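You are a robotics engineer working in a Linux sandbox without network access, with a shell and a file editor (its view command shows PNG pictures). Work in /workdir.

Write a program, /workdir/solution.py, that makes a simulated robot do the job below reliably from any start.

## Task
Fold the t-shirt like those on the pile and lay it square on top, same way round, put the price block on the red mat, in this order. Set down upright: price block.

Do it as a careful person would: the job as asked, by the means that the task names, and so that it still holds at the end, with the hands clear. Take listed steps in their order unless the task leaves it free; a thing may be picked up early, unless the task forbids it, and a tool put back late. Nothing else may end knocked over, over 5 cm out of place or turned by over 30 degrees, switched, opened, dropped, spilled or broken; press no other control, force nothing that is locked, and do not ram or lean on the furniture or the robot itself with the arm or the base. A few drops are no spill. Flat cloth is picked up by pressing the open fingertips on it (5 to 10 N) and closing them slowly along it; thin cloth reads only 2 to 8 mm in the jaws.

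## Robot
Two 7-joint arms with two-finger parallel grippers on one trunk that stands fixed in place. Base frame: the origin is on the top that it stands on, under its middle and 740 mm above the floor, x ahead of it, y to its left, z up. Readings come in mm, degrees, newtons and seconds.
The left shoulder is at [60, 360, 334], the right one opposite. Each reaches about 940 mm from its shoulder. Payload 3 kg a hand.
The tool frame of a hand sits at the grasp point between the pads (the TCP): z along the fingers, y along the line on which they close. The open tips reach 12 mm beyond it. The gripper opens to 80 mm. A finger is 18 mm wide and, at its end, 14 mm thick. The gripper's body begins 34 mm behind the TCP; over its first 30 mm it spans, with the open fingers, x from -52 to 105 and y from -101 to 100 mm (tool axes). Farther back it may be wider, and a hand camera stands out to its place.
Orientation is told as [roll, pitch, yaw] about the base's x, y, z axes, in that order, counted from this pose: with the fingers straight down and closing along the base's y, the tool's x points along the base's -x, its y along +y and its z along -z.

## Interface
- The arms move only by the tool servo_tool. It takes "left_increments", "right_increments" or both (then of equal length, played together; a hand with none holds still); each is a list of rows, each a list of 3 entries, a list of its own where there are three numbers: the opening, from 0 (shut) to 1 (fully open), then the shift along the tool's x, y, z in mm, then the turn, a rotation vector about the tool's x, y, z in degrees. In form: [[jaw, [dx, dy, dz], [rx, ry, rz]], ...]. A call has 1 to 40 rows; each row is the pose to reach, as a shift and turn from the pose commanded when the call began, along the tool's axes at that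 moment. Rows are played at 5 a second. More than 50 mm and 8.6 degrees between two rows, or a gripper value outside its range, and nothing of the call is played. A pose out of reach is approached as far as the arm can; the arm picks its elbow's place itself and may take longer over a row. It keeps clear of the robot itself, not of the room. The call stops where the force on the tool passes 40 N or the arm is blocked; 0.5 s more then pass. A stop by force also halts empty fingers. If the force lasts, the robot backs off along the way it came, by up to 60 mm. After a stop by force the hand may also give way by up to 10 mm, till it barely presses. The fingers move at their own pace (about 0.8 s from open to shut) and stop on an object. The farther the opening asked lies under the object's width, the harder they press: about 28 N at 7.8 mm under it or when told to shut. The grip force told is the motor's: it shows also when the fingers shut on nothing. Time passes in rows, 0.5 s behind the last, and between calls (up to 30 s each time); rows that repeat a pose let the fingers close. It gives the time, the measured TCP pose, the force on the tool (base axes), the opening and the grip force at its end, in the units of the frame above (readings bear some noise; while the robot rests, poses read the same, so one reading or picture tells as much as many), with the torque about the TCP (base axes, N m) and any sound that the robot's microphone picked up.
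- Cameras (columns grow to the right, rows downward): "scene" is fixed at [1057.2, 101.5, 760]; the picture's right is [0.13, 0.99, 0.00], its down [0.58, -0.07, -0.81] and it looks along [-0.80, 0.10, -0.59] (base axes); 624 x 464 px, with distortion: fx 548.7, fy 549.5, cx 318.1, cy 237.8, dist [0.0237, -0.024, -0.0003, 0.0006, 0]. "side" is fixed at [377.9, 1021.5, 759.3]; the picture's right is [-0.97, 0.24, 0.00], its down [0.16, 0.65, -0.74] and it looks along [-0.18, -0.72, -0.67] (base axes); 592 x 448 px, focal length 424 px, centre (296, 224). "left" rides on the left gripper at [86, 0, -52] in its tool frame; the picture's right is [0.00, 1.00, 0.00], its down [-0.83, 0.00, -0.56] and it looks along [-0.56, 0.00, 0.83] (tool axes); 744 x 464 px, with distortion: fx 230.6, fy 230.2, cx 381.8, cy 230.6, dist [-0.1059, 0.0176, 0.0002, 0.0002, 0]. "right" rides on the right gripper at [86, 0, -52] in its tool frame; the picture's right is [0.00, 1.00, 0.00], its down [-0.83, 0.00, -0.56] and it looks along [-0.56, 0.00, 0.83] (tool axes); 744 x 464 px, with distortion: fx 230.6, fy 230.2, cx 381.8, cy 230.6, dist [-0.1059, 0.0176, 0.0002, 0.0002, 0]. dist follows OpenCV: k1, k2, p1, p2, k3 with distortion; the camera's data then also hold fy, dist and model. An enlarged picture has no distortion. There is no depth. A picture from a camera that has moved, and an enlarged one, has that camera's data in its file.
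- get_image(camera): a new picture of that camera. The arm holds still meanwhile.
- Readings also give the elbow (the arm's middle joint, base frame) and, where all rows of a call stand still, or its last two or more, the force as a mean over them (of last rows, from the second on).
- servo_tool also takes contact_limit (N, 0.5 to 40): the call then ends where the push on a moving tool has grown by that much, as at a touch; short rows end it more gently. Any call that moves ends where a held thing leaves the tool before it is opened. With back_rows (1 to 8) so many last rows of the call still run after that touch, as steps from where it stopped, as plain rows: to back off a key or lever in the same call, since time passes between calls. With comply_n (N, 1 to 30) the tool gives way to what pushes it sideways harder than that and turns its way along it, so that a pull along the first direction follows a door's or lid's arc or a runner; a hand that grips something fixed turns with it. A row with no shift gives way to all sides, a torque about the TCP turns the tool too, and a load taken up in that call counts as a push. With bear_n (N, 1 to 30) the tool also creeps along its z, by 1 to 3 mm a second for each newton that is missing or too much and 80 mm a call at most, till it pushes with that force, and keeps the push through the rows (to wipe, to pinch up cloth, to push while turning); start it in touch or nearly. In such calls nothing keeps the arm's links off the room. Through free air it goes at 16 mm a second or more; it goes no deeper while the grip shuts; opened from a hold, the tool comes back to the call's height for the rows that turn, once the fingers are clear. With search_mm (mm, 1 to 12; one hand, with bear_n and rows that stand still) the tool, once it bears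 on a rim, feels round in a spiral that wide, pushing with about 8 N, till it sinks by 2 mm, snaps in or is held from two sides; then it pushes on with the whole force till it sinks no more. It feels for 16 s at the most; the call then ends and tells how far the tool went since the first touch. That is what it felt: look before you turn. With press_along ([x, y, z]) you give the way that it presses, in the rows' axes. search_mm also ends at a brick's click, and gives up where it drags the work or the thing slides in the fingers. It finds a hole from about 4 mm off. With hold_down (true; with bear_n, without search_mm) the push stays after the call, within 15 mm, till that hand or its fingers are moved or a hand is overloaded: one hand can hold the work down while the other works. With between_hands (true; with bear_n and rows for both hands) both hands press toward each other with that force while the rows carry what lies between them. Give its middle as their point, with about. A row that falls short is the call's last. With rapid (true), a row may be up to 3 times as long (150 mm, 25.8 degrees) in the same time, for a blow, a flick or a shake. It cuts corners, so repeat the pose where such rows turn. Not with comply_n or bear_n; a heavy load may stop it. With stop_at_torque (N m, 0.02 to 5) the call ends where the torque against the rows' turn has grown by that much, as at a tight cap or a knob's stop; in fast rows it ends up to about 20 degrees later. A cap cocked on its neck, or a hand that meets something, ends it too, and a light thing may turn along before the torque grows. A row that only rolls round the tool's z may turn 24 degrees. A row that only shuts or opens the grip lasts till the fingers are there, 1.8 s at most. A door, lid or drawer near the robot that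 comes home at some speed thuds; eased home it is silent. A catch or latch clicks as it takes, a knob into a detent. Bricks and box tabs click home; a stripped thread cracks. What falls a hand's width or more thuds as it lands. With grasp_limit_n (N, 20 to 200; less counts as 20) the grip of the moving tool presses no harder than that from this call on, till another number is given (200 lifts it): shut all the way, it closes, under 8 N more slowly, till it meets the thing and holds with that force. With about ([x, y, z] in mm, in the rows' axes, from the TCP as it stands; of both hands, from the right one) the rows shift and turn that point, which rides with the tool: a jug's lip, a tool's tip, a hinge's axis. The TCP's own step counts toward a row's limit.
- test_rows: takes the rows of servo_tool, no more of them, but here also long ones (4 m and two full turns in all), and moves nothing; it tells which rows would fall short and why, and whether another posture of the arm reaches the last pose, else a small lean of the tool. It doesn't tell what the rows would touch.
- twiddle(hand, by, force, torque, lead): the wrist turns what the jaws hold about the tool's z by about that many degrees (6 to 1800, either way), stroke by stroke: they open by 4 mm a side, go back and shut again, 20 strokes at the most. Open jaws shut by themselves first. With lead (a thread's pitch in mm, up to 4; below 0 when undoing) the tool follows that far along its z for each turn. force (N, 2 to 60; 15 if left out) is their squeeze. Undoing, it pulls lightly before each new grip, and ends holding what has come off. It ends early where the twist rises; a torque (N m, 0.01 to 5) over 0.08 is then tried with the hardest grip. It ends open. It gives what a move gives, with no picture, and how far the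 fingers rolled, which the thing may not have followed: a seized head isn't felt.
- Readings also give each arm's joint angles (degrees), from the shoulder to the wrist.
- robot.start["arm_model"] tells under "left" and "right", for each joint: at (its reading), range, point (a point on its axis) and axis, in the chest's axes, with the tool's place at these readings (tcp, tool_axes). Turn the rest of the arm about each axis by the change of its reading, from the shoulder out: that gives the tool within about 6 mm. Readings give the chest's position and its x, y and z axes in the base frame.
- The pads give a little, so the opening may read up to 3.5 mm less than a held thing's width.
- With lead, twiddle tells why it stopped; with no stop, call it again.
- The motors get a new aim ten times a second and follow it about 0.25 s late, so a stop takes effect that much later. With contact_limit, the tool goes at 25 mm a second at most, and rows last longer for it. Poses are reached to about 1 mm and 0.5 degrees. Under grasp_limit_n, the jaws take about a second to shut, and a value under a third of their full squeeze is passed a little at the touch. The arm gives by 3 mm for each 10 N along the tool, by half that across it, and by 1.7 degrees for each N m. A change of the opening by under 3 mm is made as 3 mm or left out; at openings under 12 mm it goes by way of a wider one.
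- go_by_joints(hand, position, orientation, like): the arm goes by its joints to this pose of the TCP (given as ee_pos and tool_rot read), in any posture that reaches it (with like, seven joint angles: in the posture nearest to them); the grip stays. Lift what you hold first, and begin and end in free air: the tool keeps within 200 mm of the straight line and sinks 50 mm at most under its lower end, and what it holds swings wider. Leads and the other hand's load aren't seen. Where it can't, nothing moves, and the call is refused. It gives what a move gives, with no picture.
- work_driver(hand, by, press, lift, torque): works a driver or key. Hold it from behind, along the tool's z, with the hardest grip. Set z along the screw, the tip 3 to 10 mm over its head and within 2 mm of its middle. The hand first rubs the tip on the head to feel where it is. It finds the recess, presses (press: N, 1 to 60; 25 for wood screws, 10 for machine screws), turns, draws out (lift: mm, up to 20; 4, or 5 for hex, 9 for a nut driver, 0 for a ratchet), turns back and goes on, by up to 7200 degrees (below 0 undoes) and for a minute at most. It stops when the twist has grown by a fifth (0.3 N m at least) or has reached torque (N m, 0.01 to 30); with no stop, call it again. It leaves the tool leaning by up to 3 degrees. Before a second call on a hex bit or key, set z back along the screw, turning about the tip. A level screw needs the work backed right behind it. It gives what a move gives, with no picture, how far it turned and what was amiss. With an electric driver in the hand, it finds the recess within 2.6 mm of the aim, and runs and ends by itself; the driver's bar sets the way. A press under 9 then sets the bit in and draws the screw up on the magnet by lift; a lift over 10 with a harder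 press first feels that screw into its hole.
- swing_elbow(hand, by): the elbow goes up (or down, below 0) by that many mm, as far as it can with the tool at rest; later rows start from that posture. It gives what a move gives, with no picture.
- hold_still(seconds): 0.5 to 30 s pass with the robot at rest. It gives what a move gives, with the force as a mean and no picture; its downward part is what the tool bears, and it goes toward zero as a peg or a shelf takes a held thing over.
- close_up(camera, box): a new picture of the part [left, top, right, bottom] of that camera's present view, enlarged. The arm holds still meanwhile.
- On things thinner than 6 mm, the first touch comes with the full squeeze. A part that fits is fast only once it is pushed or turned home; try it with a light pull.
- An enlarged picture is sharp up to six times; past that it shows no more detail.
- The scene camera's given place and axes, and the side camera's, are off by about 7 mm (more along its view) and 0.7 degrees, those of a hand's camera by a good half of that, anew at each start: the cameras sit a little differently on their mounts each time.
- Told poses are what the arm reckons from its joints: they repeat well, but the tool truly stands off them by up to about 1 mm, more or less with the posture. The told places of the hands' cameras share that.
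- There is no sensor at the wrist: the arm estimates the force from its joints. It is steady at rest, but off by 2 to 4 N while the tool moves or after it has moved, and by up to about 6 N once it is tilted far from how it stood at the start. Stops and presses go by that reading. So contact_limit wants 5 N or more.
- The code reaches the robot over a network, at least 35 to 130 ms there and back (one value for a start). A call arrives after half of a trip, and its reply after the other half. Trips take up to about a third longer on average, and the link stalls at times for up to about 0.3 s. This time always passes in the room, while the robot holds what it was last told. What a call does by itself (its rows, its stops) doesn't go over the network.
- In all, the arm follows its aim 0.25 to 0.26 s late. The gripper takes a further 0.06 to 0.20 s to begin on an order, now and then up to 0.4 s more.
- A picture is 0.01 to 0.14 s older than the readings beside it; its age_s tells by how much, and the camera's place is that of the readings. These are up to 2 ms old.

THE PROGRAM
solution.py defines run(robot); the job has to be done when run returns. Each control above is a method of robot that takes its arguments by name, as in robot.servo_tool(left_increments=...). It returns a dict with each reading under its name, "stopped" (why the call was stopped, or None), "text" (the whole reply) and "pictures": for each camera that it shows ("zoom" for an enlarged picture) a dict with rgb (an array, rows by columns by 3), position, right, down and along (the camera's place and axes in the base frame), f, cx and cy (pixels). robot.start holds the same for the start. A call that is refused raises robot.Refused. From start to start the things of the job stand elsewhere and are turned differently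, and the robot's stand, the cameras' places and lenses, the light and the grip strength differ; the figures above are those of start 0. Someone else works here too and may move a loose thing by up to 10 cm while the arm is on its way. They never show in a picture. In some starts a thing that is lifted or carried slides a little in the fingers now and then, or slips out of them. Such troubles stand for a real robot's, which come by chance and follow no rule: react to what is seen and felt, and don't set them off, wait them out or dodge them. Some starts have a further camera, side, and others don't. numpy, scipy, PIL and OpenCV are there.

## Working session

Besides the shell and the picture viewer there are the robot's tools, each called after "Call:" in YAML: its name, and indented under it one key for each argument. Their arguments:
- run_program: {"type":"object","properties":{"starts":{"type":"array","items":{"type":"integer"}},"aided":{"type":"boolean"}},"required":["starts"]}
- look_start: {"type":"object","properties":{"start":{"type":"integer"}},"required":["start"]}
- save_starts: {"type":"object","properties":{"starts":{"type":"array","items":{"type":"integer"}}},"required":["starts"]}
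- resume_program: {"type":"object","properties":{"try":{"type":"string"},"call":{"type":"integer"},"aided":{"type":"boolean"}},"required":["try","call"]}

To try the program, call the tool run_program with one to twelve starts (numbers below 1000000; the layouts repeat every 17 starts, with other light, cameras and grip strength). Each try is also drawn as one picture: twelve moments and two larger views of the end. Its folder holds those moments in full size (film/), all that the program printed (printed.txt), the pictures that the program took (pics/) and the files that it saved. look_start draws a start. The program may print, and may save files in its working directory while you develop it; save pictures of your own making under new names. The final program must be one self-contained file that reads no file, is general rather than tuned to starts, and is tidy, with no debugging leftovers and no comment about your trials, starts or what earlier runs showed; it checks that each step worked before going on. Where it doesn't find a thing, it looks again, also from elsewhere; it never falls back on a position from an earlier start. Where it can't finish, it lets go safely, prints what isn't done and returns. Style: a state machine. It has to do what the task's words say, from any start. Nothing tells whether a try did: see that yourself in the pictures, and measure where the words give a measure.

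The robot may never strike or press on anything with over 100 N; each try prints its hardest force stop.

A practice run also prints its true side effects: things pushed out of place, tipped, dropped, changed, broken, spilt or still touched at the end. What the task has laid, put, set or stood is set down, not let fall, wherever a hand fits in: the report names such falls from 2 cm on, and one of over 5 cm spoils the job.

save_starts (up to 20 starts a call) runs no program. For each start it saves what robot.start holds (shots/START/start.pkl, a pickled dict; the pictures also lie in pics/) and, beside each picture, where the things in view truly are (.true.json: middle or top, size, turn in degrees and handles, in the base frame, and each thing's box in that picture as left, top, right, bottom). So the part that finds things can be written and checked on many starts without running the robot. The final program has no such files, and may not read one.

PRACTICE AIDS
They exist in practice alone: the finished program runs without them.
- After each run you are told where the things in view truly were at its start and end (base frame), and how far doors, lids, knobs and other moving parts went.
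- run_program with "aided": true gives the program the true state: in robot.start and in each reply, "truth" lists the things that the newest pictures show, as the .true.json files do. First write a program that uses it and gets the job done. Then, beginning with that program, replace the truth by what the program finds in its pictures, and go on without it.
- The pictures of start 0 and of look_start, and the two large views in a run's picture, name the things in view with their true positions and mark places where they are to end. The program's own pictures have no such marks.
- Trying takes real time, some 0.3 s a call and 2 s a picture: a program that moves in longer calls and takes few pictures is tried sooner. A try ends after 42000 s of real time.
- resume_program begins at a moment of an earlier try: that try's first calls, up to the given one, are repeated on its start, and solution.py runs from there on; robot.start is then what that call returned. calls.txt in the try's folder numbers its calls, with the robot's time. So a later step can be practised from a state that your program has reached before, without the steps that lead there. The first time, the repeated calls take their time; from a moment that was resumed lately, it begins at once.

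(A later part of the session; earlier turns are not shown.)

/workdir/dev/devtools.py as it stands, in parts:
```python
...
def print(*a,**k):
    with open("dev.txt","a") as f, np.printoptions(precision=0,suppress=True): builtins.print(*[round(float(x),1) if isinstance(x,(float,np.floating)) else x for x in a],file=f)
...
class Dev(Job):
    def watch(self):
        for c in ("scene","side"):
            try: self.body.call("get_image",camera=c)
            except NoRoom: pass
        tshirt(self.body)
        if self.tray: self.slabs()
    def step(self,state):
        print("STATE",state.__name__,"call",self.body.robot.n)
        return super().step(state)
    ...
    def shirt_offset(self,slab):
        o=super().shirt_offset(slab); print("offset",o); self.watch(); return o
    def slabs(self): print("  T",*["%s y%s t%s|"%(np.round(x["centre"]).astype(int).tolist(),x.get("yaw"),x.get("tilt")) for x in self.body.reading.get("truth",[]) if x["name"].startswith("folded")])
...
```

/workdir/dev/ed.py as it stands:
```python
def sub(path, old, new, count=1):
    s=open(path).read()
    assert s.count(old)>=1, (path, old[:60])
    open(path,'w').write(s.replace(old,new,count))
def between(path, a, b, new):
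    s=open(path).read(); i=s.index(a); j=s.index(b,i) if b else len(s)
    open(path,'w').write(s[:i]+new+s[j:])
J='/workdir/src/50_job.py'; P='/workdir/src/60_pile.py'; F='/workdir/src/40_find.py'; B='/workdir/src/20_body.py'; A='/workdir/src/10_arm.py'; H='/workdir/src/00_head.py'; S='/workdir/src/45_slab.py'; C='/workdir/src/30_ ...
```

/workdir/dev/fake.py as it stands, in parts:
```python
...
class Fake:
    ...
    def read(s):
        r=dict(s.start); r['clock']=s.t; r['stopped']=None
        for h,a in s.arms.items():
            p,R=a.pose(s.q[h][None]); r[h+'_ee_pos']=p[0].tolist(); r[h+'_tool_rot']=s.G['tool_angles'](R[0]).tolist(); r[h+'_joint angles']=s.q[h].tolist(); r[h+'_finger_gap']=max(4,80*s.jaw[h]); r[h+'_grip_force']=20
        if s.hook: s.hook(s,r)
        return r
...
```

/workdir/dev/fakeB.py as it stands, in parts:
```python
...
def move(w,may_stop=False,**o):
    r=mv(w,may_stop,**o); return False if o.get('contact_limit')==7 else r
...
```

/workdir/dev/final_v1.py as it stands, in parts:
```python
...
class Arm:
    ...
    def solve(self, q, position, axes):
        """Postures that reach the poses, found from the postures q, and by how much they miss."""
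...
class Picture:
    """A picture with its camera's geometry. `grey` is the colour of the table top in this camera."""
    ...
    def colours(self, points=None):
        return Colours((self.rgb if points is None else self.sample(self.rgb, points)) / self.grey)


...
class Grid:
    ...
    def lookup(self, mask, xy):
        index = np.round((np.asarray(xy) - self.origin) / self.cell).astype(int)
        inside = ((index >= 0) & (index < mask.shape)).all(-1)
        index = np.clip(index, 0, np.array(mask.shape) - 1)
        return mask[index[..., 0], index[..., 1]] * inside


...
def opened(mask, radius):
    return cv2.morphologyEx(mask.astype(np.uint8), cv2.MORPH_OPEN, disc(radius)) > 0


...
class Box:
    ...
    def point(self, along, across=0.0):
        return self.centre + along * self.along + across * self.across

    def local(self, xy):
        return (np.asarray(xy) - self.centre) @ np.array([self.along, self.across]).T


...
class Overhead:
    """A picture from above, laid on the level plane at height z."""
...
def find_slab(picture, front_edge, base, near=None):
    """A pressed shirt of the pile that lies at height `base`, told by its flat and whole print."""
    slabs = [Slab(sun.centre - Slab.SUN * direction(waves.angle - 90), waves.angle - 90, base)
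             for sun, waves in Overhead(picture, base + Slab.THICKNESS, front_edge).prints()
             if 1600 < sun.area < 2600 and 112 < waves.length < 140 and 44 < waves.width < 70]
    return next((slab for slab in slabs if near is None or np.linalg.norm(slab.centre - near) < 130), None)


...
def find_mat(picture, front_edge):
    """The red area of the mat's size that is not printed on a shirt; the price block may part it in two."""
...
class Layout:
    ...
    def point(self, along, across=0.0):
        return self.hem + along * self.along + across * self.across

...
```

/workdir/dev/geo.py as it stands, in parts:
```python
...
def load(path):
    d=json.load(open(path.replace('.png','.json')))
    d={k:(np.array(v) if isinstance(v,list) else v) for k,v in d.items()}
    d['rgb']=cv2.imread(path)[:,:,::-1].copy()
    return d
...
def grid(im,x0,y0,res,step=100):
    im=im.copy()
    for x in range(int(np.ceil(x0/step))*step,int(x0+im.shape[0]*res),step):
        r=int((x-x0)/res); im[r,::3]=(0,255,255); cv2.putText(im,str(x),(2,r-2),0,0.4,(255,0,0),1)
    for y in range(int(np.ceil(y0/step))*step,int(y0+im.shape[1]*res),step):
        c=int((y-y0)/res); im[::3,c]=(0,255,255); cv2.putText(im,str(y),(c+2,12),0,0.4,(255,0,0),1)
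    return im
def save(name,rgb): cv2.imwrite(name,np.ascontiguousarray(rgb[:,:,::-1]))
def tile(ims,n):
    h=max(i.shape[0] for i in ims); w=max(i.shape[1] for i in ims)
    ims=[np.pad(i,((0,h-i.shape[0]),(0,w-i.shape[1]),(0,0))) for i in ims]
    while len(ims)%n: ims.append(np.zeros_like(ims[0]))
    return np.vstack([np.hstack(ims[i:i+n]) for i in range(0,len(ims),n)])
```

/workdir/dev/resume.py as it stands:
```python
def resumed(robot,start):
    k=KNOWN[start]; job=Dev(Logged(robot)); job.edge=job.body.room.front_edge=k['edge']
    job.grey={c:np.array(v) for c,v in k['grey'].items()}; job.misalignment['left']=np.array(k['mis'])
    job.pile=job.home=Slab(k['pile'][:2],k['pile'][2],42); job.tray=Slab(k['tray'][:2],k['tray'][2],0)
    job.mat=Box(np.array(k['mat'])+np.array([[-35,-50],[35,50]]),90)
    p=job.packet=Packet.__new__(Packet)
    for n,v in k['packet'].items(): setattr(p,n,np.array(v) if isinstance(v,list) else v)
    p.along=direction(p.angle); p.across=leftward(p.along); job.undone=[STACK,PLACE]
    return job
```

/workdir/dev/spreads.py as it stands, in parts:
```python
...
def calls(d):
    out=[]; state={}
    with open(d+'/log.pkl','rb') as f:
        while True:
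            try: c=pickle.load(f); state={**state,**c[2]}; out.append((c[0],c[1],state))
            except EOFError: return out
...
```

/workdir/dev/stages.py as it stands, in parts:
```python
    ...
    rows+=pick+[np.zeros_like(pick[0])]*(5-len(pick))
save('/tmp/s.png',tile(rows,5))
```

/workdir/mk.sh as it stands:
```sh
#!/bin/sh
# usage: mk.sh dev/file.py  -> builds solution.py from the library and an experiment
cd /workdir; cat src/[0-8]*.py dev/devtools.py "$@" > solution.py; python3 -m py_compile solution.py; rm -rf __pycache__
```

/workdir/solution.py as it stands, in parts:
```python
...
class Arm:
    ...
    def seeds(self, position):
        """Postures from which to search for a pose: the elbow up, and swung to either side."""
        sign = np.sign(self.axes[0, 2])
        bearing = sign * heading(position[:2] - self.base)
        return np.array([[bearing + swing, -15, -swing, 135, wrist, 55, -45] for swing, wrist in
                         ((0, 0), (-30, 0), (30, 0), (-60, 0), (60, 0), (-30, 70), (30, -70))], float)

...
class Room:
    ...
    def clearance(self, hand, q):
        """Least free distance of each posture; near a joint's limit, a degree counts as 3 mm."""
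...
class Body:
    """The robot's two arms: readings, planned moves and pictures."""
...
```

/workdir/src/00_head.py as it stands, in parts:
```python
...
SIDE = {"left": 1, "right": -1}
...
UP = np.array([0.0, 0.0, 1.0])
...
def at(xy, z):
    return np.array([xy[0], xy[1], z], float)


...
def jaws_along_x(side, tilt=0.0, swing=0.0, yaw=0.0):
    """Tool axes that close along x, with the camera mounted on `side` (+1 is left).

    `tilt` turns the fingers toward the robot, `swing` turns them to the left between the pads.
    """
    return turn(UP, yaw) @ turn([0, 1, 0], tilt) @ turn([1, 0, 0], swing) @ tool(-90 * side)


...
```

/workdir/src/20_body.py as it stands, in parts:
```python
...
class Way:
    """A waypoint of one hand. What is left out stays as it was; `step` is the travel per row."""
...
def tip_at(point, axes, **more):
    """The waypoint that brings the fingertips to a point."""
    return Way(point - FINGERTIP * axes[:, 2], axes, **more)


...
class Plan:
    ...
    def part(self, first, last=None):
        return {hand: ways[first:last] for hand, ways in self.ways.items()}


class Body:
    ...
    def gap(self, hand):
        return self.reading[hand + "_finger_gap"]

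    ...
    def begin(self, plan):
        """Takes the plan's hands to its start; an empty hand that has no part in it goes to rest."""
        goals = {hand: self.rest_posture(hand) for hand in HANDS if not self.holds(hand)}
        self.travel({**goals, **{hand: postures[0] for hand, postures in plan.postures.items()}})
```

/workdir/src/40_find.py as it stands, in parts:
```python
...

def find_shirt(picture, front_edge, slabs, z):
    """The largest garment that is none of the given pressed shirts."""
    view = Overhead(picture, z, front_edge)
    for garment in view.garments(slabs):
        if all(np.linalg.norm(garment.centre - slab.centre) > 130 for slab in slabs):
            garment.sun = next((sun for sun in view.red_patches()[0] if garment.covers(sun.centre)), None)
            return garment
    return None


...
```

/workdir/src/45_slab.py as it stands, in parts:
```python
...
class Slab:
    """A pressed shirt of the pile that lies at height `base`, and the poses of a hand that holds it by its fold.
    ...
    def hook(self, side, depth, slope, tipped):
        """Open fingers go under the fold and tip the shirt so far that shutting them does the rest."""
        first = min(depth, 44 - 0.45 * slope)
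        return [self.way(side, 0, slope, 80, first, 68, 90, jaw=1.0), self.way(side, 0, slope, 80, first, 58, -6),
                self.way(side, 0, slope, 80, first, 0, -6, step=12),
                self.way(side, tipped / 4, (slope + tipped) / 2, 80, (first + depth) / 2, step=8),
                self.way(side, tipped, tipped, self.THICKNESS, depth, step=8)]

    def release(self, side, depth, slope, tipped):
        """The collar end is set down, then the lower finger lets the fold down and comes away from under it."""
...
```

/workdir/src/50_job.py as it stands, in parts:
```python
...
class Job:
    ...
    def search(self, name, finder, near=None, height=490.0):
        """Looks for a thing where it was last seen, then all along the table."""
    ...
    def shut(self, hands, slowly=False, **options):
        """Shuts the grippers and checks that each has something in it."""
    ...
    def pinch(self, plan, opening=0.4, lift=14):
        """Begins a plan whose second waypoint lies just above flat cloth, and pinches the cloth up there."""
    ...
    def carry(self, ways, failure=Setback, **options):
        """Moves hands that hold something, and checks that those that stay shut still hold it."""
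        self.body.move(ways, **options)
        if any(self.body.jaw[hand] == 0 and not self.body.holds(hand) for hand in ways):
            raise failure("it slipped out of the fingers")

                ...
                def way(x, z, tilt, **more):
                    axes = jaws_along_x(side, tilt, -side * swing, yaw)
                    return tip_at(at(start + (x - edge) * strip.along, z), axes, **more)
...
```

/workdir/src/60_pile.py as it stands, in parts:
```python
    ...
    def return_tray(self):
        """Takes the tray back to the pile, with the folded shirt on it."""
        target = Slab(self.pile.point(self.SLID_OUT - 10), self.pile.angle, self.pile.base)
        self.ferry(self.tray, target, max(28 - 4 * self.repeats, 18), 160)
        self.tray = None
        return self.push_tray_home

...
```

```bash
cd /workdir && for r in 027 029; do echo == $r; sed -n '/STATE return_tray/,/STATE put_block/p' runs/${r}_start8/dev.txt | cut -c1-170; done; sed -n '/def return_tray/,/def push_tray_home/p' runs/029_start8/solution.py; grep -n "goal *=\|grip, goal" runs/029_start8/solution.py runs/027_start8/solution.py | cut -c1-220
```

```text
== 027
STATE return_tray call 13
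PLAN ferry 21 {'l': 0}
  #14 go_by t=307 (+3.0, real 2) L [548, 251, 124] [-72, 0, -90] F[1, 0, 0] gap 80.0/0.1 
  #15 servo t=310 (+3.4, real 10) L [489, 252, 68] [-75, 0, -90] F[-1, 0, 1] gap 80.0/0.1 
  #16 servo t=316 (+5.9, real 48) L [489, 252, 70] [-75, 0, -90] F[-2, 2, 7] gap 23.5/33.1 
  #17 servo t=318 (+2.0, real 21) L [494, 251, 144] [-80, 0, -90] F[-2, 0, 5] gap 24.1/32.4 
  truth [[338, 223, 53], [361, 377, 70], [375, 273, 75], [370, 238, 87]] [329, 250, 52] 180 0.2
  #18 servo t=323 (+4.8, real 50) L [342, 541, 111] [-75, 0, -92] F[0, 1, 2] gap 3.5/33.8 
  truth [[373, 401, 29], [269, 452, 20], [319, 434, 60], [341, 432, 46]] [295, 392, 57] 119 0.2
  #19 servo t=329 (+6.2, real 64) L [392, 539, 174] [-50, 0, -92] F[-1, 3, 2] gap 80.0/0.1 
STATE push_tray_home call 19
PLAN push_tray_home 35 {'l': 3}
  #20 go_by t=332 (+2.6, real 8) L [408, 539, 132] [0, -30, 178] F[1, 2, 1] gap 80.0/0.1 
  #21 servo t=335 (+3.6, real 28) L [384, 539, 152] [0, -30, 178] F[1, 1, 2] gap 80.0/0.1 
  #22 go_by t=339 (+3.9, real 3) L [310, 545, 399] [0, 34, 0] F[0, 1, 0] gap 80.0/0.1 
  truth [[373, 400, 30], [269, 453, 20], [322, 437, 53], [344, 435, 45]] [306, 393, 51] 84 0.2
STATE put_block call 23
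== 029
STATE return_tray call 77
PLAN ferry 35 {'l': 1}
  #78 go_by t=317 (+3.4, real 2) L [573, 254, 122] [75, 0, 90] F[-1, 0, 2] gap 80.0/0.0 
  #79 servo t=321 (+3.4, real 9) L [506, 255, 54] [78, 0, 90] F[1, 1, 2] gap 80.0/0.1 
  #80 servo t=327 (+6.0, real 45) L [506, 255, 55] [78, 0, 90] F[1, 2, 6] gap 23.8/33.6 
  #81 servo t=330 (+3.2, real 41) L [513, 255, 199] [86, 0, 90] F[2, 1, 4] gap 3.8/33.2 
  truth [[392, 213, 74], [383, 331, 78], [401, 247, 99], [413, 230, 124]] [396, 251, 83] 217 0.2
  T [431, 254, 98] y92.0 t56|
  #84 servo t=334 (+4.4, real 36) L [335, 542, 198] [86, 0, 88] F[0, 2, 0] gap 3.8/33.1 
  truth [[363, 488, 33], [388, 561, 3], [330, 515, 54], [327, 493, 61]] [323, 514, 44] 208 0.1
  T [208, 555, 31] y88.0 t0| [203, 551, 10] y86.0 t0| [384, 397, 13] y129.0 t1|
  #87 servo t=337 (+2.7, real 25) L [326, 542, 108] [74, 0, 88] F[0, 1, 2] gap 3.8/33.2 
  truth [[366, 489, 35], [389, 557, 2], [343, 519, 32], [334, 510, 42]] [323, 516, 38] 133 0.1
  T [208, 555, 31] y88.0 t0| [203, 551, 10] y86.0 t0| [384, 397, 13] y129.0 t1|
  #90 servo t=343 (+6.0, real 74) L [397, 539, 179] [50, 0, 88] F[0, 0, 2] gap 80.0/0.0 
STATE push_tray_home call 90
PLAN push_tray_home 35 {'l': 0}
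  #91 go_by t=346 (+2.7, real 9) L [416, 539, 132] [0, 30, -2] F[-1, 2, 2] gap 80.0/0.1 
  #92 servo t=350 (+4.0, real 32) L [377, 539, 153] [0, 30, -2] F[0, 0, 0] gap 80.0/0.2 
  #93 go_by t=352 (+1.8, real 2) L [305, 544, 399] [0, 34, 0] F[0, 1, 2] gap 80.0/0.1 
  truth [[427, 489, 27], [463, 556, 2], [416, 525, 18], [340, 502, 1]] [325, 514, 26] 78 0.2
  T [208, 555, 31] y88.0 t0| [203, 551, 10] y86.0 t0| [387, 385, 13] y111.0 t1|
STATE put_block call 96
    def return_tray(self):
        """Takes the tray back to the pile, with the folded shirt on it."""
        depth = min(38.0, self.tray.point(Slab.LENGTH / 2)[0] - self.edge - 6)
        target = Slab(self.pile.point(self.SLID_OUT), self.pile.angle, self.pile.base)
        self.ferry(self.tray, target, Slab.THICKNESS + 8, depth, 185)
        return self.push_tray_home

    def push_tray_home(self):
runs/029_start8/solution.py:1302:            grip, goal = packet.point(end, 76 * side), tray.point(end, 76 * side)
runs/027_start8/solution.py:1294:            grip, goal = packet.point(end, 76 * side), tray.point(end, 76 * side)
```

```bash
cd /workdir/dev && cat > trayfold.py <<'E'
import sys,glob,os,re
from geo import *
from spreads import calls
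G={}; exec(open('/workdir/dev/final_v1.py').read(),G); g=type('g',(),G)
def fold(pic,tray,edge):
    view=g.Overhead(pic,14,edge,cell=1.0)
    cloth=g.opened(view.colours.cloth,1)
    steps=np.arange(70.,140.)
    out=[]
    for across in range(-80,81,8):
        c=view.grid.lookup(cloth,tray.point(0,across)+steps[:,None]*tray.along)
        out.append(steps[c>0].max(initial=70))
    return np.array(out)
for d in sorted(glob.glob('/workdir/runs/03[5-7]*')):
    txt=open(d+'/dev.txt').read()
    if 'on tray' not in txt: continue
    cs=calls(d); idx=[n for n,c in enumerate(cs) if c[0]=='get_image' and c[1]['camera']=='left']
    fs=[f for f in sorted(glob.glob(d+'/pics/*_left.png')) if '/000_' not in f]
    a=int(re.findall(r'STATE load_tray call (\d+)',txt)[-1]); k=min(i for i,n in enumerate(idx) if n>=a)
    grey=g.Picture(load(fs[0])).grey; mis=np.zeros(2)
    def pic(f):
        p=g.Picture(load(f),grey); p.position-=mis@p.frame[:2]; return p
    two=[pic(f) for f in fs[:8] if abs(load(f)['right'][0])>0.9][:2]
    m1,m2=(g.find_mat(p,500) for p in two); mis=np.linalg.solve((two[0].frame[:2,:2]-two[1].frame[:2,:2]).T,m1.centre-m2.centre); edge=432 if m1.centre[0]<370 else 482
    tray=g.find_slab(pic(fs[k]),edge,0,load(fs[k])['position'][:2]); res=[]
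    for j in (k,k+1):
        T=[t for t in cs[idx[j]][2]['truth'] if t['name'].startswith('folded') and np.linalg.norm(np.array(t['centre'][:2])-tray.centre)<30]
        o=fold(pic(fs[j]),tray,edge); true=tray.local(T[0]['centre'][:2])[0]+108 if T else np.nan
        res.append('true %.0f med %+.0f p80 %+.0f'%(true,np.median(o)-true,np.percentile(o,80)-true) if T else 'med %.0f p80 %.0f'%(np.median(o),np.percentile(o,80)))
    print(d[-11:],*res,sep=' | ')
E
python3 trayfold.py
```

```text
035_start34 | true 107 med -2 p80 +0 | true 107 med -6 p80 -1
035_start35 | true 108 med -4 p80 -0 | true 105 med -9 p80 -1
035_start38 | true 106 med +2 p80 +3 | true 101 med +1 p80 +3
035_start41 | true 108 med -6 p80 -1 | true 103 med -7 p80 -2
035_start47 | true 108 med -5 p80 -1 | true 108 med -11 p80 -1
035_start50 | true 107 med +0 p80 +1 | true 105 med +0 p80 +1
036_start51 | true 109 med -2 p80 -1 | true 109 med -4 p80 -1
036_start55 | true 107 med -4 p80 -1 | true 101 med -15 p80 -1
036_start56 | true 107 med -3 p80 +1 | true 103 med -10 p80 -1
036_start58 | true 107 med -1 p80 +1 | true 102 med -3 p80 +1
036_start59 | true 106 med -2 p80 +1 | true 100 med -5 p80 -0
036_start60 | true 106 med +1 p80 +2 | true 107 med -2 p80 +1
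036_start61 | true 108 med -1 p80 +0 | true 105 med -3 p80 -2
037_start63 | true 107 med -1 p80 +1 | true 106 med -1 p80 -0
037_start64 | true 105 med -5 p80 -0 | true 99 med -7 p80 -1
037_start65 | true 107 med -1 p80 +1 | true 103 med -4 p80 +0
037_start66 | true 106 med -5 p80 -0 | true 104 med -27 p80 -2
037_start67 | true 106 med -1 p80 +1 | true 102 med -4 p80 -0
037_start77 | true 107 med -0 p80 +2 | true 100 med -1 p80 +3
037_start94 | true 108 med -2 p80 -1 | true 108 med -5 p80 -2
```

```bash
cd /workdir && cat > /tmp/ed1.py <<'E'
import sys; sys.path.insert(0,'/workdir/dev')
from ed import *
sub(F,'def find_shirt(picture','''def find_covered_slab(picture, front_edge, slab):
    """A pressed shirt of which only the fold shows, and which may have slid along its length."""
    view = Overhead(picture, slab.base + 14, front_edge, cell=1.0)
    cloth, steps = opened(view.colours.cloth, 1), np.arange(70.0, 140.0)
    ends = [steps[view.grid.lookup(cloth, slab.point(0, across) + steps[:, None] * slab.along)].max(initial=0)
            for across in range(-80, 81, 8)]
    slid = np.percentile(ends, 80) - Slab.LENGTH / 2
    return Slab(slab.point(slid), slab.angle, slab.base) if abs(slid) < 25 else None


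def find_shirt(picture''')
sub(P,'''        target = Slab(self.pile.point(self.SLID_OUT - 10), self.pile.angle, self.pile.base)
''','''        self.tray = self.search("tray", lambda picture: find_covered_slab(picture, self.edge, self.tray), self.tray.centre)
        target = Slab(self.pile.point(self.SLID_OUT - 10), self.pile.angle, self.pile.base)
''')
E
python3 /tmp/ed1.py && cat > dev/e25.py <<'E'
def run(robot):
    job=resumed(robot,109); b=job.body; t=job.tray; b.jaw["left"]=0.0
    b.move({"left":[Way(jaw=1.0,rows=4)]+t.hook(1,28,15,12)[3::-1]})
    job.watch()
    state=job.return_tray
    state=job.step(state); print("tray",job.tray and job.tray.centre); job.watch()
    if state==job.push_tray_home:
        job.step(state); job.shirt_offset(job.pile)
E
./mk.sh dev/known038.py dev/resume.py dev/e25.py
```

```text
(no output)
```

Call:
resume_program:
  try: "038_start109"
  call: 165
  aided: true

```text
start 109: the program ran to its end; ended at 437 s after 15 calls; force stops 0; side effects: shop tees was pushed out of place; picture: runs/040_start109/film.png
truly, at the start (base frame, mm): yellow t-shirt middle [258.0, -45.0, 26.0], its own corners (two of the hem, then the upper outer ends) [[239.0, -45.0, 1.0], [290.0, -88.0, 1.0], [322.0, -115.0, 5.0], [171.0, 3.0, 1.0]], the middle of its top edge [296.0, -154.0, 1.0], 24% lying open; price block middle [326.0, 578.0, 18.0], turned 95.0 degrees; red mat top [397.0, 515.0, 3.0], turned 90.0 degrees; folded yellow t-shirt middle [136.0, 565.0, 52.0], turned 68.0 degrees; folded yellow t-shirt middle [137.0, 572.0, 31.0], turned 69.0 degrees; folded yellow t-shirt middle [130.0, 566.0, 10.0], turned 66.0 degrees
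truly, at the end (base frame, mm): yellow t-shirt middle [387.0, 252.0, 36.0], its own corners (two of the hem, then the upper outer ends) [[323.0, 242.0, 31.0], [330.0, 279.0, 29.0], [323.0, 293.0, 29.0], [348.0, 221.0, 30.0]], the middle of its top edge [273.0, 246.0, 32.0], 26% lying open; price block middle [326.0, 578.0, 18.0], turned 95.0 degrees; red mat top [397.0, 515.0, 3.0], turned 90.0 degrees; folded yellow t-shirt middle [413.0, 256.0, 10.0], turned 89.0 degrees
```

```bash
cd /workdir && cut -c1-170 runs/040_start109/dev.txt; tail -5 runs/040_start109/calls.txt
```

```text
  #1 servo t=415 (+3.6, real 18) L [572, 252, 126] [-75, 0, -90] F[-1, 0, 1] gap 80.0/0.1 
  truth [[323, 242, 31], [330, 279, 29], [323, 293, 29], [348, 221, 30]] [272, 247, 32] 76 0.3
  T [413, 256, 10] y88.0 t0|
STATE return_tray call 3
  #4 go_by t=418 (+3.1, real 2) L [465, 252, 399] [0, 34, 0] F[-3, 0, 1] gap 80.0/0.1 
PLAN ferry 35 {'l': 0}
  #6 go_by t=421 (+3.1, real 2) L [563, 252, 124] [-75, 0, -90] F[-1, 1, 3] gap 80.0/0.1 
  #7 servo t=424 (+3.2, real 7) L [500, 252, 52] [-78, 0, -91] F[-1, 0, 0] gap 80.0/0.2 
  #8 servo t=430 (+6.0, real 53) L [499, 252, 52] [-78, 0, -91] F[0, 1, 2] gap 23.4/29.1 
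  #9 servo t=434 (+3.5, real 18) L [563, 252, 125] [-75, 0, -91] F[-2, 1, 0] gap 80.0/0.1 
Setback in return_tray: the fingers do not hold the tray alone
  truth [[323, 242, 31], [330, 279, 29], [323, 293, 29], [348, 221, 30]] [273, 246, 32] 75 0.3
  T [413, 256, 10] y89.0 t0|
  #12 servo t=435 (+1.4, real 1) L [563, 252, 125] [-75, 0, -91] F[-2, 1, 1] gap 80.0/0.1 
  #13 servo t=436 (+1.2, real 1) L [593, 251, 133] [-75, 0, -90] F[0, 2, 1] gap 80.0/0.1 
tray [413. 253.]
  truth [[323, 242, 31], [330, 279, 29], [323, 293, 29], [348, 221, 30]] [273, 246, 32] 75 0.3
  T [413, 256, 10] y89.0 t0|
176 434.1 s get_image
177 435.3 s servo_tool
178 436.5 s servo_tool
179 436.6 s get_image
180 436.7 s get_image
```

```bash
cd /workdir && cat > dev/e25.py <<'E'
def enter(t,side,depth,slope=4.0,gap=30.0):
    def flat(forward,lift=0.0,**more):
        axes=jaws_along_x(side,90-slope,0,t.angle)
        return tip_at(at(t.point(Slab.LENGTH/2-depth+forward),t.base+Slab.THICKNESS/2-0.5+lift),axes,**more)
    return [flat(depth+40,90,jaw=gap/80),flat(depth+20),flat(depth+6,step=12),flat(0,step=5),t.way(side,slope,slope,Slab.THICKNESS,depth,step=6)]
def run(robot):
    job=resumed(robot,109); b=job.body; t=job.tray; b.jaw["left"]=0.0
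    b.move({"left":[Way(jaw=1.0,rows=4)]+t.hook(1,28,15,12)[3::-1]})
    t=job.tray=job.search("tray", lambda picture: find_covered_slab(picture, job.edge, job.tray), job.tray.centre)
    target=Slab(job.pile.point(32),job.pile.angle,42); depth=31; options=[]
    for side in (1,-1):
        ways=enter(t,side,depth)
        for slab, out, step in ((t, False, 12), (t, True, 22), (target, True, 22), (target, False, 22)):
            over = Slab([max(slab.centre[0], 295), slab.centre[1]], slab.angle / 2, 0) if out else slab
            ways.append(over.way(side, 0, 4, Slab.THICKNESS, depth, 0, 160 - over.base, step=step))
        options.append(ways+target.release(side,depth,40,16))
    plan=b.plan({"left":options}); b.begin(plan)
    b.move(plan.part(0,3)); job.watch()
    b.move(plan.part(3,4)); job.watch()
    b.move(plan.part(4,5)); job.shut(["left"]); job.watch()
    if abs(b.gap("left")-13)>4: return
    job.carry(plan.part(5,6)); job.watch()
    job.carry(plan.part(6,9)); job.carry(plan.part(9,11)); b.move(plan.part(11)); job.tray=None
    job.step(job.push_tray_home); job.shirt_offset(job.pile); job.slabs()
E
./mk.sh dev/known038.py dev/resume.py dev/e25.py; cat > dev/seq.py <<'E'
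"""seq.py RUNDIR CAM x0 y0 x1 y1 scale cols: crops of one camera's pictures"""
import sys,glob,os
from geo import *
d,cam=sys.argv[1:3]; x0,y0,x1,y1=map(int,sys.argv[3:7]); k=float(sys.argv[7])
ims=[]
for c in cam.split(','):
  for f in sorted(glob.glob('/workdir/runs/%s/pics/*_%s.png'%(d,c))):
    if '/000_' in f: continue
    im=cv2.resize(load(f)['rgb'][y0:y1,x0:x1],None,fx=k,fy=k,interpolation=cv2.INTER_CUBIC); cv2.putText(im,os.path.basename(f)[:3],(4,16),0,0.5,(255,0,255),2); ims.append(im)
save('/tmp/s.png',tile(ims,int(sys.argv[8])))
E
```

```text
(no output)
```

Call:
resume_program:
  try: "038_start109"
  call: 165
  aided: true

```text
start 109: the program crashed; ended at 418 s after 3 calls; force stops 0; side effects: shop tees was pushed out of place; picture: runs/041_start109/film.png
truly, at the start (base frame, mm): yellow t-shirt middle [258.0, -45.0, 26.0], its own corners (two of the hem, then the upper outer ends) [[239.0, -45.0, 1.0], [290.0, -88.0, 1.0], [322.0, -115.0, 5.0], [171.0, 3.0, 1.0]], the middle of its top edge [296.0, -154.0, 1.0], 24% lying open; price block middle [326.0, 578.0, 18.0], turned 95.0 degrees; red mat top [397.0, 515.0, 3.0], turned 90.0 degrees; folded yellow t-shirt middle [136.0, 565.0, 52.0], turned 68.0 degrees; folded yellow t-shirt middle [137.0, 572.0, 31.0], turned 69.0 degrees; folded yellow t-shirt middle [130.0, 566.0, 10.0], turned 66.0 degrees
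truly, at the end (base frame, mm): yellow t-shirt middle [387.0, 252.0, 36.0], its own corners (two of the hem, then the upper outer ends) [[323.0, 242.0, 31.0], [330.0, 279.0, 29.0], [323.0, 293.0, 29.0], [348.0, 221.0, 30.0]], the middle of its top edge [273.0, 247.0, 32.0], 26% lying open; price block middle [326.0, 578.0, 18.0], turned 95.0 degrees; red mat top [397.0, 515.0, 3.0], turned 90.0 degrees; folded yellow t-shirt middle [413.0, 256.0, 10.0], turned 88.0 degrees
Traceback (most recent call last):
  File "solution.py", line 2009, in run
    plan=b.plan({"left":options}); b.begin(plan)
  File "solution.py", line 1937, in _logged_plan
    p=_plan(self,*a,**k); explain(self,"",p); return p
  File "solution.py", line 421, in plan
    raise NoRoom("the arms have no room for the move")
<run_path>.NoRoom: the arms have no room for the move
```

```bash
cd /workdir && cut -c1-170 runs/041_start109/dev.txt; tail -8 runs/041_start109/calls.txt; cd dev; python3 seq.py 041_start109 scene 330 170 600 420 1.6 3
```

```text
  #1 servo t=415 (+3.6, real 19) L [572, 252, 125] [-75, 0, -90] F[-1, 0, 1] gap 80.0/0.1 
  #2 go_by t=418 (+2.9, real 2) L [464, 252, 399] [0, 34, 0] F[-2, 0, 1] gap 80.0/0.1 
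161 403.2 s servo_tool
162 403.3 s get_image
163 406.2 s go_by_joints
164 409.4 s servo_tool
165 411.4 s servo_tool
166 415.0 s servo_tool
167 417.9 s go_by_joints
168 418.0 s get_imageTraceback (most recent call last):
  File "/workdir/dev/seq.py", line 10, in <module>
    save('/tmp/s.png',tile(ims,int(sys.argv[8])))
                      ~~~~^^^^^^^^^^^^^^^^^^^^^^
  File "/workdir/dev/geo.py", line 32, in tile
    h=max(i.shape[0] for i in ims); w=max(i.shape[1] for i in ims)
ValueError: max() iterable argument is empty
```

View /tmp/s.png

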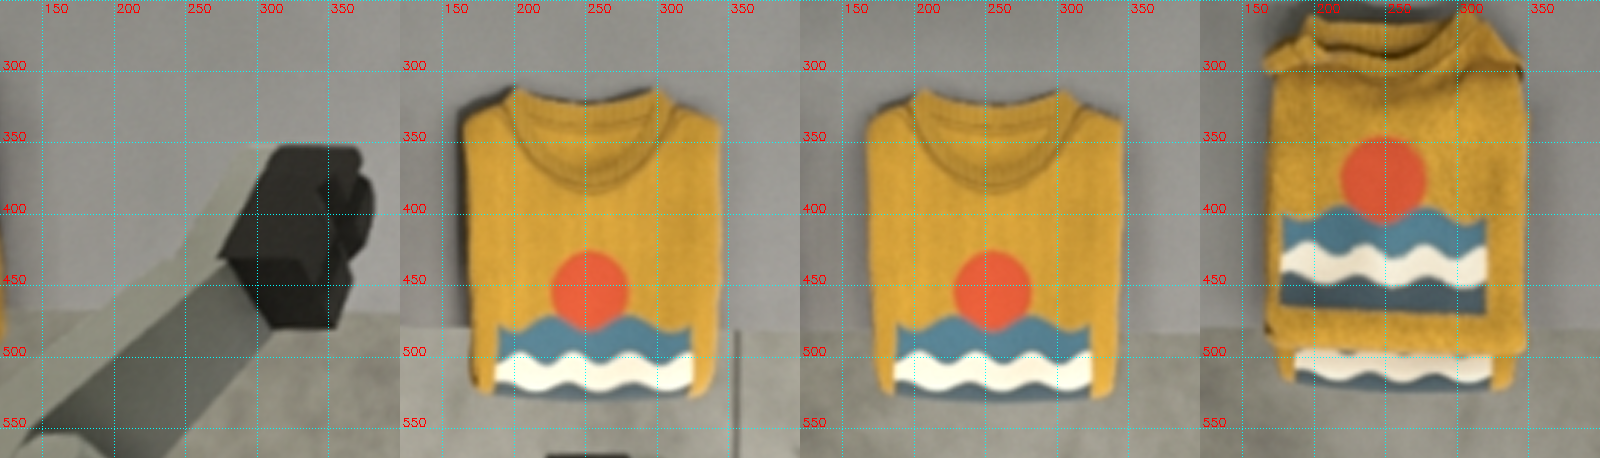

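```bash
cd /workdir/dev && cat > slopes.py <<'E'
from fake import *
G={}; exec(open('/workdir/solution.py').read(),G); G['print']=lambda *a:0; g=type('g',(),G)
os.chdir('/tmp')
for edge in (432,482):
  f=Fake(G,3); b=g.Body(f); b.room.front_edge=edge; arm=b.arms['left']
  for y in (235,380):
    for x,z in ((25,10),(45,10),(70,12),(25,50),(45,60)):
      row=[]
      for slope in (0,4,6,8,10,12,15):
        best=(-999,None)
        for side in (1,-1):
            ax=g.jaws_along_x(side,90-slope); p=np.array([edge+x,y,z],float)
            q0=arm.seeds(p); q,miss=arm.solve(q0,np.tile(p,(len(q0),1)),np.tile(ax,(len(q0),1,1)))
            c=b.room.clearance('left',q)-np.where(miss>3,50+miss,0)
            if c.max()>best[0]: best=(c.max(),q[c.argmax()])
        row.append('%4.0f'%best[0])
      print(edge,y,x,z,*row,best[1].round())
print(arm.low,arm.high)
E
python3 slopes.py
```

```text
432 235 25 10   86   96  101  105  110  115  122 [ 15.  58.  -5.  90.  14. 107. -86.]
432 235 45 10   75   86   91   96  101  106  113 [ 14.  61.  -4.  84.  14. 110. -85.]
432 235 70 12   57   70   77   82   88   94  102 [ 13.  65.  -3.  75.  13. 114. -84.]
432 235 25 50  104  113  118  122  127  131  138 [ 15.  53.  -5.  93.  14. 109. -86.]
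432 235 45 60   98  108  113  117  122  127  134 [ 14.  54.  -4.  88.  13. 113. -85.]
432 380 25 10   92  101  106  111  115  120  127 [ -3.  57.   1.  93.  -2. 105. -91.]
432 380 45 10   81   92   97  102  107  112  119 [ -2.  59.   1.  87.  -2. 108. -91.]
432 380 70 12   66   78   84   89   95  100  108 [ -2.  63.   1.  79.  -2. 113. -91.]
432 380 25 50  110  119  123  128  132  137  143 [ -3.  51.   1.  96.  -2. 108. -91.]
432 380 45 60  104  114  118  123  128  132  139 [ -2.  53.   1.  91.  -2. 111. -91.]
482 235 25 10   51   65   72   78   84   90   98 [ 12.  66.  -3.  73.  13. 115. -84.]
482 235 45 10   22   43   53   61   69   76   86 [ 11.  70.  -2.  65.  12. 119. -83.]
482 235 70 12  -27  -47   -8   -4   34   50   65 [ 10.  77.  -1.  51.  12. 126. -81.]
482 235 25 50   73   85   91   97  102  107  115 [ 13.  61.  -3.  77.  13. 117. -84.]
482 235 45 60   59   74   80   87   93   99  107 [ 12.  63.  -3.  70.  13. 121. -83.]
482 380 25 10   60   73   79   85   91   96  104 [ -2.  64.   1.  77.  -2. 114. -91.]
482 380 45 10   36   56   64   71   78   84   93 [ -2.  68.   0.  69.  -2. 118. -91.]
482 380 70 12  -68  -14   35   41   54   63   75 [ -2.  74.   0.  57.  -2. 124.  89.]
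482 380 25 50   81   92   98  103  108  113  121 [ -2.  59.   1.  81.  -2. 115. -91.]
482 380 45 60   69   82   89   94  100  106  114 [ -2.  61.   0.  74.  -2. 119. -91.]
[-164.  -99. -164.    6. -164.  -33. -209.] [164.  99. 164. 174. 164. 179. 119.]
```

```bash
cd /workdir && python3 - <<'E'
s=open('dev/e25.py').read()
a=s.index('def enter'); b=s.index('def run')
s='''def enter(t,side,depth,gap=30.0):
    def flat(reach,slope,lift=0.0,**more):
        axes=jaws_along_x(side,90-slope,0,t.angle)
        return tip_at(at(t.point(Slab.LENGTH/2-reach),t.base+Slab.THICKNESS/2-0.5+lift),axes,**more)
    return [flat(-25,20,90,jaw=gap/80),flat(-16,14),flat(-2,9,step=7),flat(depth,3,step=5),t.way(side,4,4,Slab.THICKNESS,depth,step=6)]
'''+s[b:]
open('dev/e25.py','w').write(s)
E
./mk.sh dev/known038.py dev/resume.py dev/e25.py
```

```text
(no output)
```

Call:
resume_program:
  try: "038_start109"
  call: 165
  aided: true

```text
start 109: the program ran to its end; ended at 453 s after 26 calls; force stops 0; side effects: none; picture: runs/042_start109/film.png
truly, at the start (base frame, mm): yellow t-shirt middle [258.0, -45.0, 26.0], its own corners (two of the hem, then the upper outer ends) [[239.0, -45.0, 1.0], [290.0, -88.0, 1.0], [322.0, -115.0, 5.0], [171.0, 3.0, 1.0]], the middle of its top edge [296.0, -154.0, 1.0], 24% lying open; price block middle [326.0, 578.0, 18.0], turned 95.0 degrees; red mat top [397.0, 515.0, 3.0], turned 90.0 degrees; folded yellow t-shirt middle [136.0, 565.0, 52.0], turned 68.0 degrees; folded yellow t-shirt middle [137.0, 572.0, 31.0], turned 69.0 degrees; folded yellow t-shirt middle [130.0, 566.0, 10.0], turned 66.0 degrees
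truly, at the end (base frame, mm): yellow t-shirt middle [104.0, 574.0, 77.0], its own corners (two of the hem, then the upper outer ends) [[42.0, 585.0, 72.0], [61.0, 618.0, 70.0], [59.0, 633.0, 70.0], [58.0, 557.0, 71.0]], the middle of its top edge [-4.0, 608.0, 68.0], 26% lying open; price block middle [326.0, 578.0, 18.0], turned 95.0 degrees; red mat top [397.0, 515.0, 3.0], turned 90.0 degrees; folded yellow t-shirt middle [138.0, 566.0, 52.0], turned 69.0 degrees; folded yellow t-shirt middle [135.0, 573.0, 31.0], turned 69.0 degrees; folded yellow t-shirt middle [128.0, 567.0, 10.0], turned 66.0 degrees
```

```bash
cd /workdir && cut -c1-170 runs/042_start109/dev.txt; tail -8 runs/042_start109/calls.txt; cd dev; python3 seq.py 042_start109 scene 330 170 600 420 1.6 3
```

```text
  #1 servo t=415 (+3.6, real 20) L [572, 252, 126] [-75, 0, -90] F[-1, 0, 1] gap 80.0/0.1 
  #2 go_by t=418 (+2.9, real 2) L [464, 252, 398] [0, 34, 0] F[-1, 0, 1] gap 80.0/0.1 
PLAN run 35 {'l': 0}
  #4 go_by t=421 (+3.1, real 2) L [557, 252, 104] [-70, 0, -90] F[-1, 0, 2] gap 80.0/0.1 
  #5 servo t=423 (+2.4, real 1) L [536, 252, 13] [-81, 0, -90] F[0, 2, 0] gap 29.6/0.2 
  truth [[323, 242, 31], [330, 279, 29], [323, 293, 29], [348, 221, 30]] [272, 247, 32] 76 0.3
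  T [413, 256, 10] y88.0 t0|
  #8 servo t=426 (+2.2, real 6) L [503, 252, 11] [-87, 0, -90] F[-1, 0, 1] gap 29.6/0.0 
  truth [[323, 242, 31], [330, 279, 29], [323, 293, 29], [348, 221, 30]] [272, 247, 32] 76 0.2
  T [413, 256, 10] y88.0 t0|
  #11 servo t=427 (+1.3, real 9) L [502, 252, 24] [-86, 0, -90] F[0, 0, 1] gap 29.7/0.3 
  #12 servo t=428 (+1.4, real 11) L [502, 252, 24] [-86, 0, -90] F[0, 0, 2] gap 13.6/29.2 
  truth [[321, 243, 30], [328, 279, 29], [321, 293, 28], [346, 221, 31]] [270, 247, 26] 71 0.3
  T [412, 256, 17] y89.0 t4|
  #15 servo t=432 (+3.5, real 24) L [502, 252, 169] [-86, 0, -90] F[-1, 2, 0] gap 13.6/29.0 
  truth [[320, 242, 176], [326, 279, 175], [319, 293, 174], [344, 221, 177]] [268, 247, 172] 218 0.3
  T [412, 256, 163] y89.0 t4|
  #18 servo t=437 (+5.1, real 41) L [249, 518, 169] [-86, 0, -112] F[0, 0, 0] gap 13.6/29.2 
  #19 servo t=439 (+2.2, real 17) L [240, 522, 106] [-74, 0, -112] F[-1, 1, 1] gap 13.6/28.4 
  #20 servo t=444 (+5.2, real 42) L [299, 498, 178] [-50, 0, -112] F[-1, 1, 0] gap 79.8/0.0 
STATE push_tray_home call 20
PLAN push_tray_home 35 {'l': 1}
  #21 go_by t=447 (+2.7, real 2) L [328, 487, 131] [0, 40, -22] F[-2, 1, 0] gap 79.8/0.1 
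  #22 servo t=451 (+4.0, real 16) L [291, 501, 152] [0, 40, -22] F[-2, 0, 0] gap 79.8/0.0 
  #23 go_by t=453 (+1.8, real 1) L [212, 563, 400] [0, 34, 0] F[-2, 1, 0] gap 79.8/0.0 
offset [-41.  -3.]
  truth [[42, 585, 72], [61, 618, 70], [59, 633, 70], [58, 557, 71]] [-4, 608, 68] 114 0.3
  T [138, 566, 52] y69.0 t0| [135, 573, 31] y69.0 t0| [128, 567, 10] y66.0 t0|
184 439.1 s servo_tool
185 444.3 s servo_tool
186 447.0 s go_by_joints
187 451.0 s servo_tool
188 452.8 s go_by_joints
189 452.9 s get_image
190 453.0 s get_image
191 453.1 s get_image
```

View /tmp/s.png

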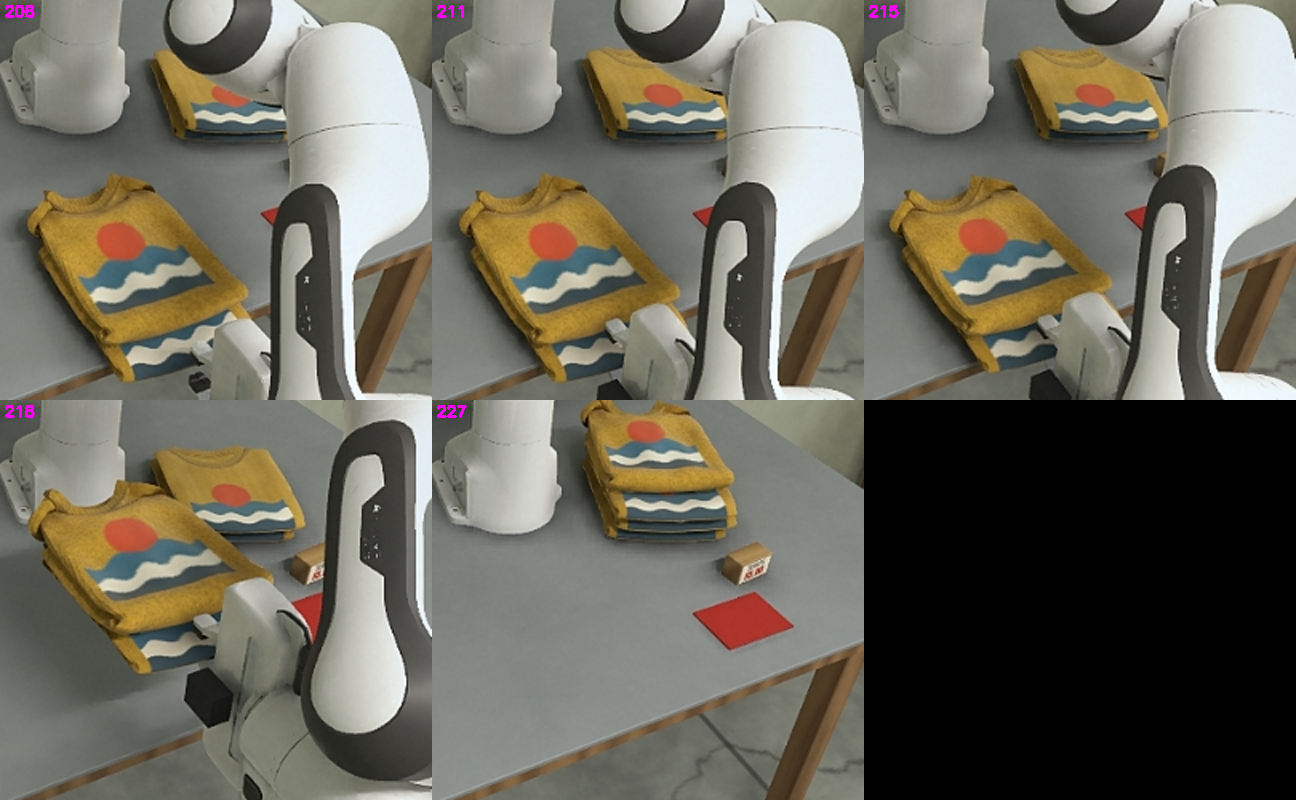

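```bash
cd /workdir && cat > dev/e26.py <<'E'
def enter(t,side,depth,gap=30.0):
    def flat(reach,slope,lift=0.0,**more):
        axes=jaws_along_x(side,90-slope,0,t.angle)
        return tip_at(at(t.point(Slab.LENGTH/2-reach),t.base+Slab.THICKNESS/2-0.5+lift),axes,**more)
    return [flat(-25,20,90,jaw=gap/80),flat(-16,14),flat(-2,9,step=7),flat(depth,3,step=5),t.way(side,4,4,Slab.THICKNESS,depth,step=6)]
def bring_back(job,depth=31):
    b=job.body; t=job.tray
    target=Slab(job.pile.point(32),job.pile.angle,42); options=[]
    for side in (1,-1):
        ways=enter(t,side,depth)
        for slab, out, step in ((t, False, 12), (t, True, 22), (target, True, 22), (target, False, 22)):
            over = Slab([max(slab.centre[0], 295), slab.centre[1]], slab.angle / 2, 0) if out else slab
            ways.append(over.way(side, 0, 4, Slab.THICKNESS, depth, 0, 160 - over.base, step=step))
        options.append(ways+target.release(side,depth,40,16))
    plan=b.plan({"left":options}); b.begin(plan)
    b.move(plan.part(0,3)); job.watch()
    b.move(plan.part(3,4)); job.watch()
    b.move(plan.part(4,5)); job.shut(["left"]); job.watch()
    if abs(b.gap("left")-13)>4: return
    job.carry(plan.part(5,6)); job.watch()
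    job.carry(plan.part(6,9)); job.carry(plan.part(9,11)); b.move(plan.part(11)); job.tray=None
    job.step(job.push_tray_home); job.shirt_offset(job.pile); job.slabs()
E
cat > dev/e25.py <<'E'
def run(robot):
    job=resumed(robot,109); b=job.body; t=job.tray; b.jaw["left"]=0.0
    b.move({"left":[Way(jaw=1.0,rows=4)]+t.hook(1,28,15,12)[3::-1]})
    t=job.tray=job.search("tray", lambda picture: find_covered_slab(picture, job.edge, job.tray), job.tray.centre)
    options={}
    for hand,side in SIDE.items():
        axes=jaws_along_x(side,0,-8*side,t.angle)
        def way(al,z,**more): return tip_at(at(t.point(108+al,62*side),21+z),axes,**more)
        hover=way(-42,8).position-12*axes[:,2]
        options[hand]=[[Way(hover+55*UP,axes),Way(hover),way(-14,11,step=6),Way(jaw=0.3,rows=3),way(-14,80,step=20)]]
    plan=b.plan(options); job.pinch(plan,26/80,7); job.carry(plan.part(2))
    job.shirt_offset(t); job.slabs()
    bring_back(job)
E
./mk.sh dev/known038.py dev/resume.py dev/e26.py dev/e25.py
```

```text
(no output)
```

Call:
resume_program:
  try: "038_start109"
  call: 165
  aided: true

```text
start 109: the program ran to its end; ended at 483 s after 40 calls; force stops 0; side effects: none; picture: runs/043_start109/film.png
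truly, at the start (base frame, mm): yellow t-shirt middle [258.0, -45.0, 26.0], its own corners (two of the hem, then the upper outer ends) [[239.0, -45.0, 1.0], [290.0, -88.0, 1.0], [322.0, -115.0, 5.0], [171.0, 3.0, 1.0]], the middle of its top edge [296.0, -154.0, 1.0], 24% lying open; price block middle [326.0, 578.0, 18.0], turned 95.0 degrees; red mat top [397.0, 515.0, 3.0], turned 90.0 degrees; folded yellow t-shirt middle [136.0, 565.0, 52.0], turned 68.0 degrees; folded yellow t-shirt middle [137.0, 572.0, 31.0], turned 69.0 degrees; folded yellow t-shirt middle [130.0, 566.0, 10.0], turned 66.0 degrees
truly, at the end (base frame, mm): yellow t-shirt middle [112.0, 571.0, 77.0], its own corners (two of the hem, then the upper outer ends) [[46.0, 582.0, 75.0], [65.0, 616.0, 71.0], [64.0, 629.0, 73.0], [66.0, 553.0, 71.0]], the middle of its top edge [6.0, 603.0, 76.0], 26% lying open; price block middle [326.0, 578.0, 18.0], turned 95.0 degrees; red mat top [397.0, 515.0, 3.0], turned 90.0 degrees; folded yellow t-shirt middle [137.0, 566.0, 52.0], turned 69.0 degrees; folded yellow t-shirt middle [135.0, 573.0, 31.0], turned 69.0 degrees; folded yellow t-shirt middle [128.0, 567.0, 10.0], turned 66.0 degrees
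```

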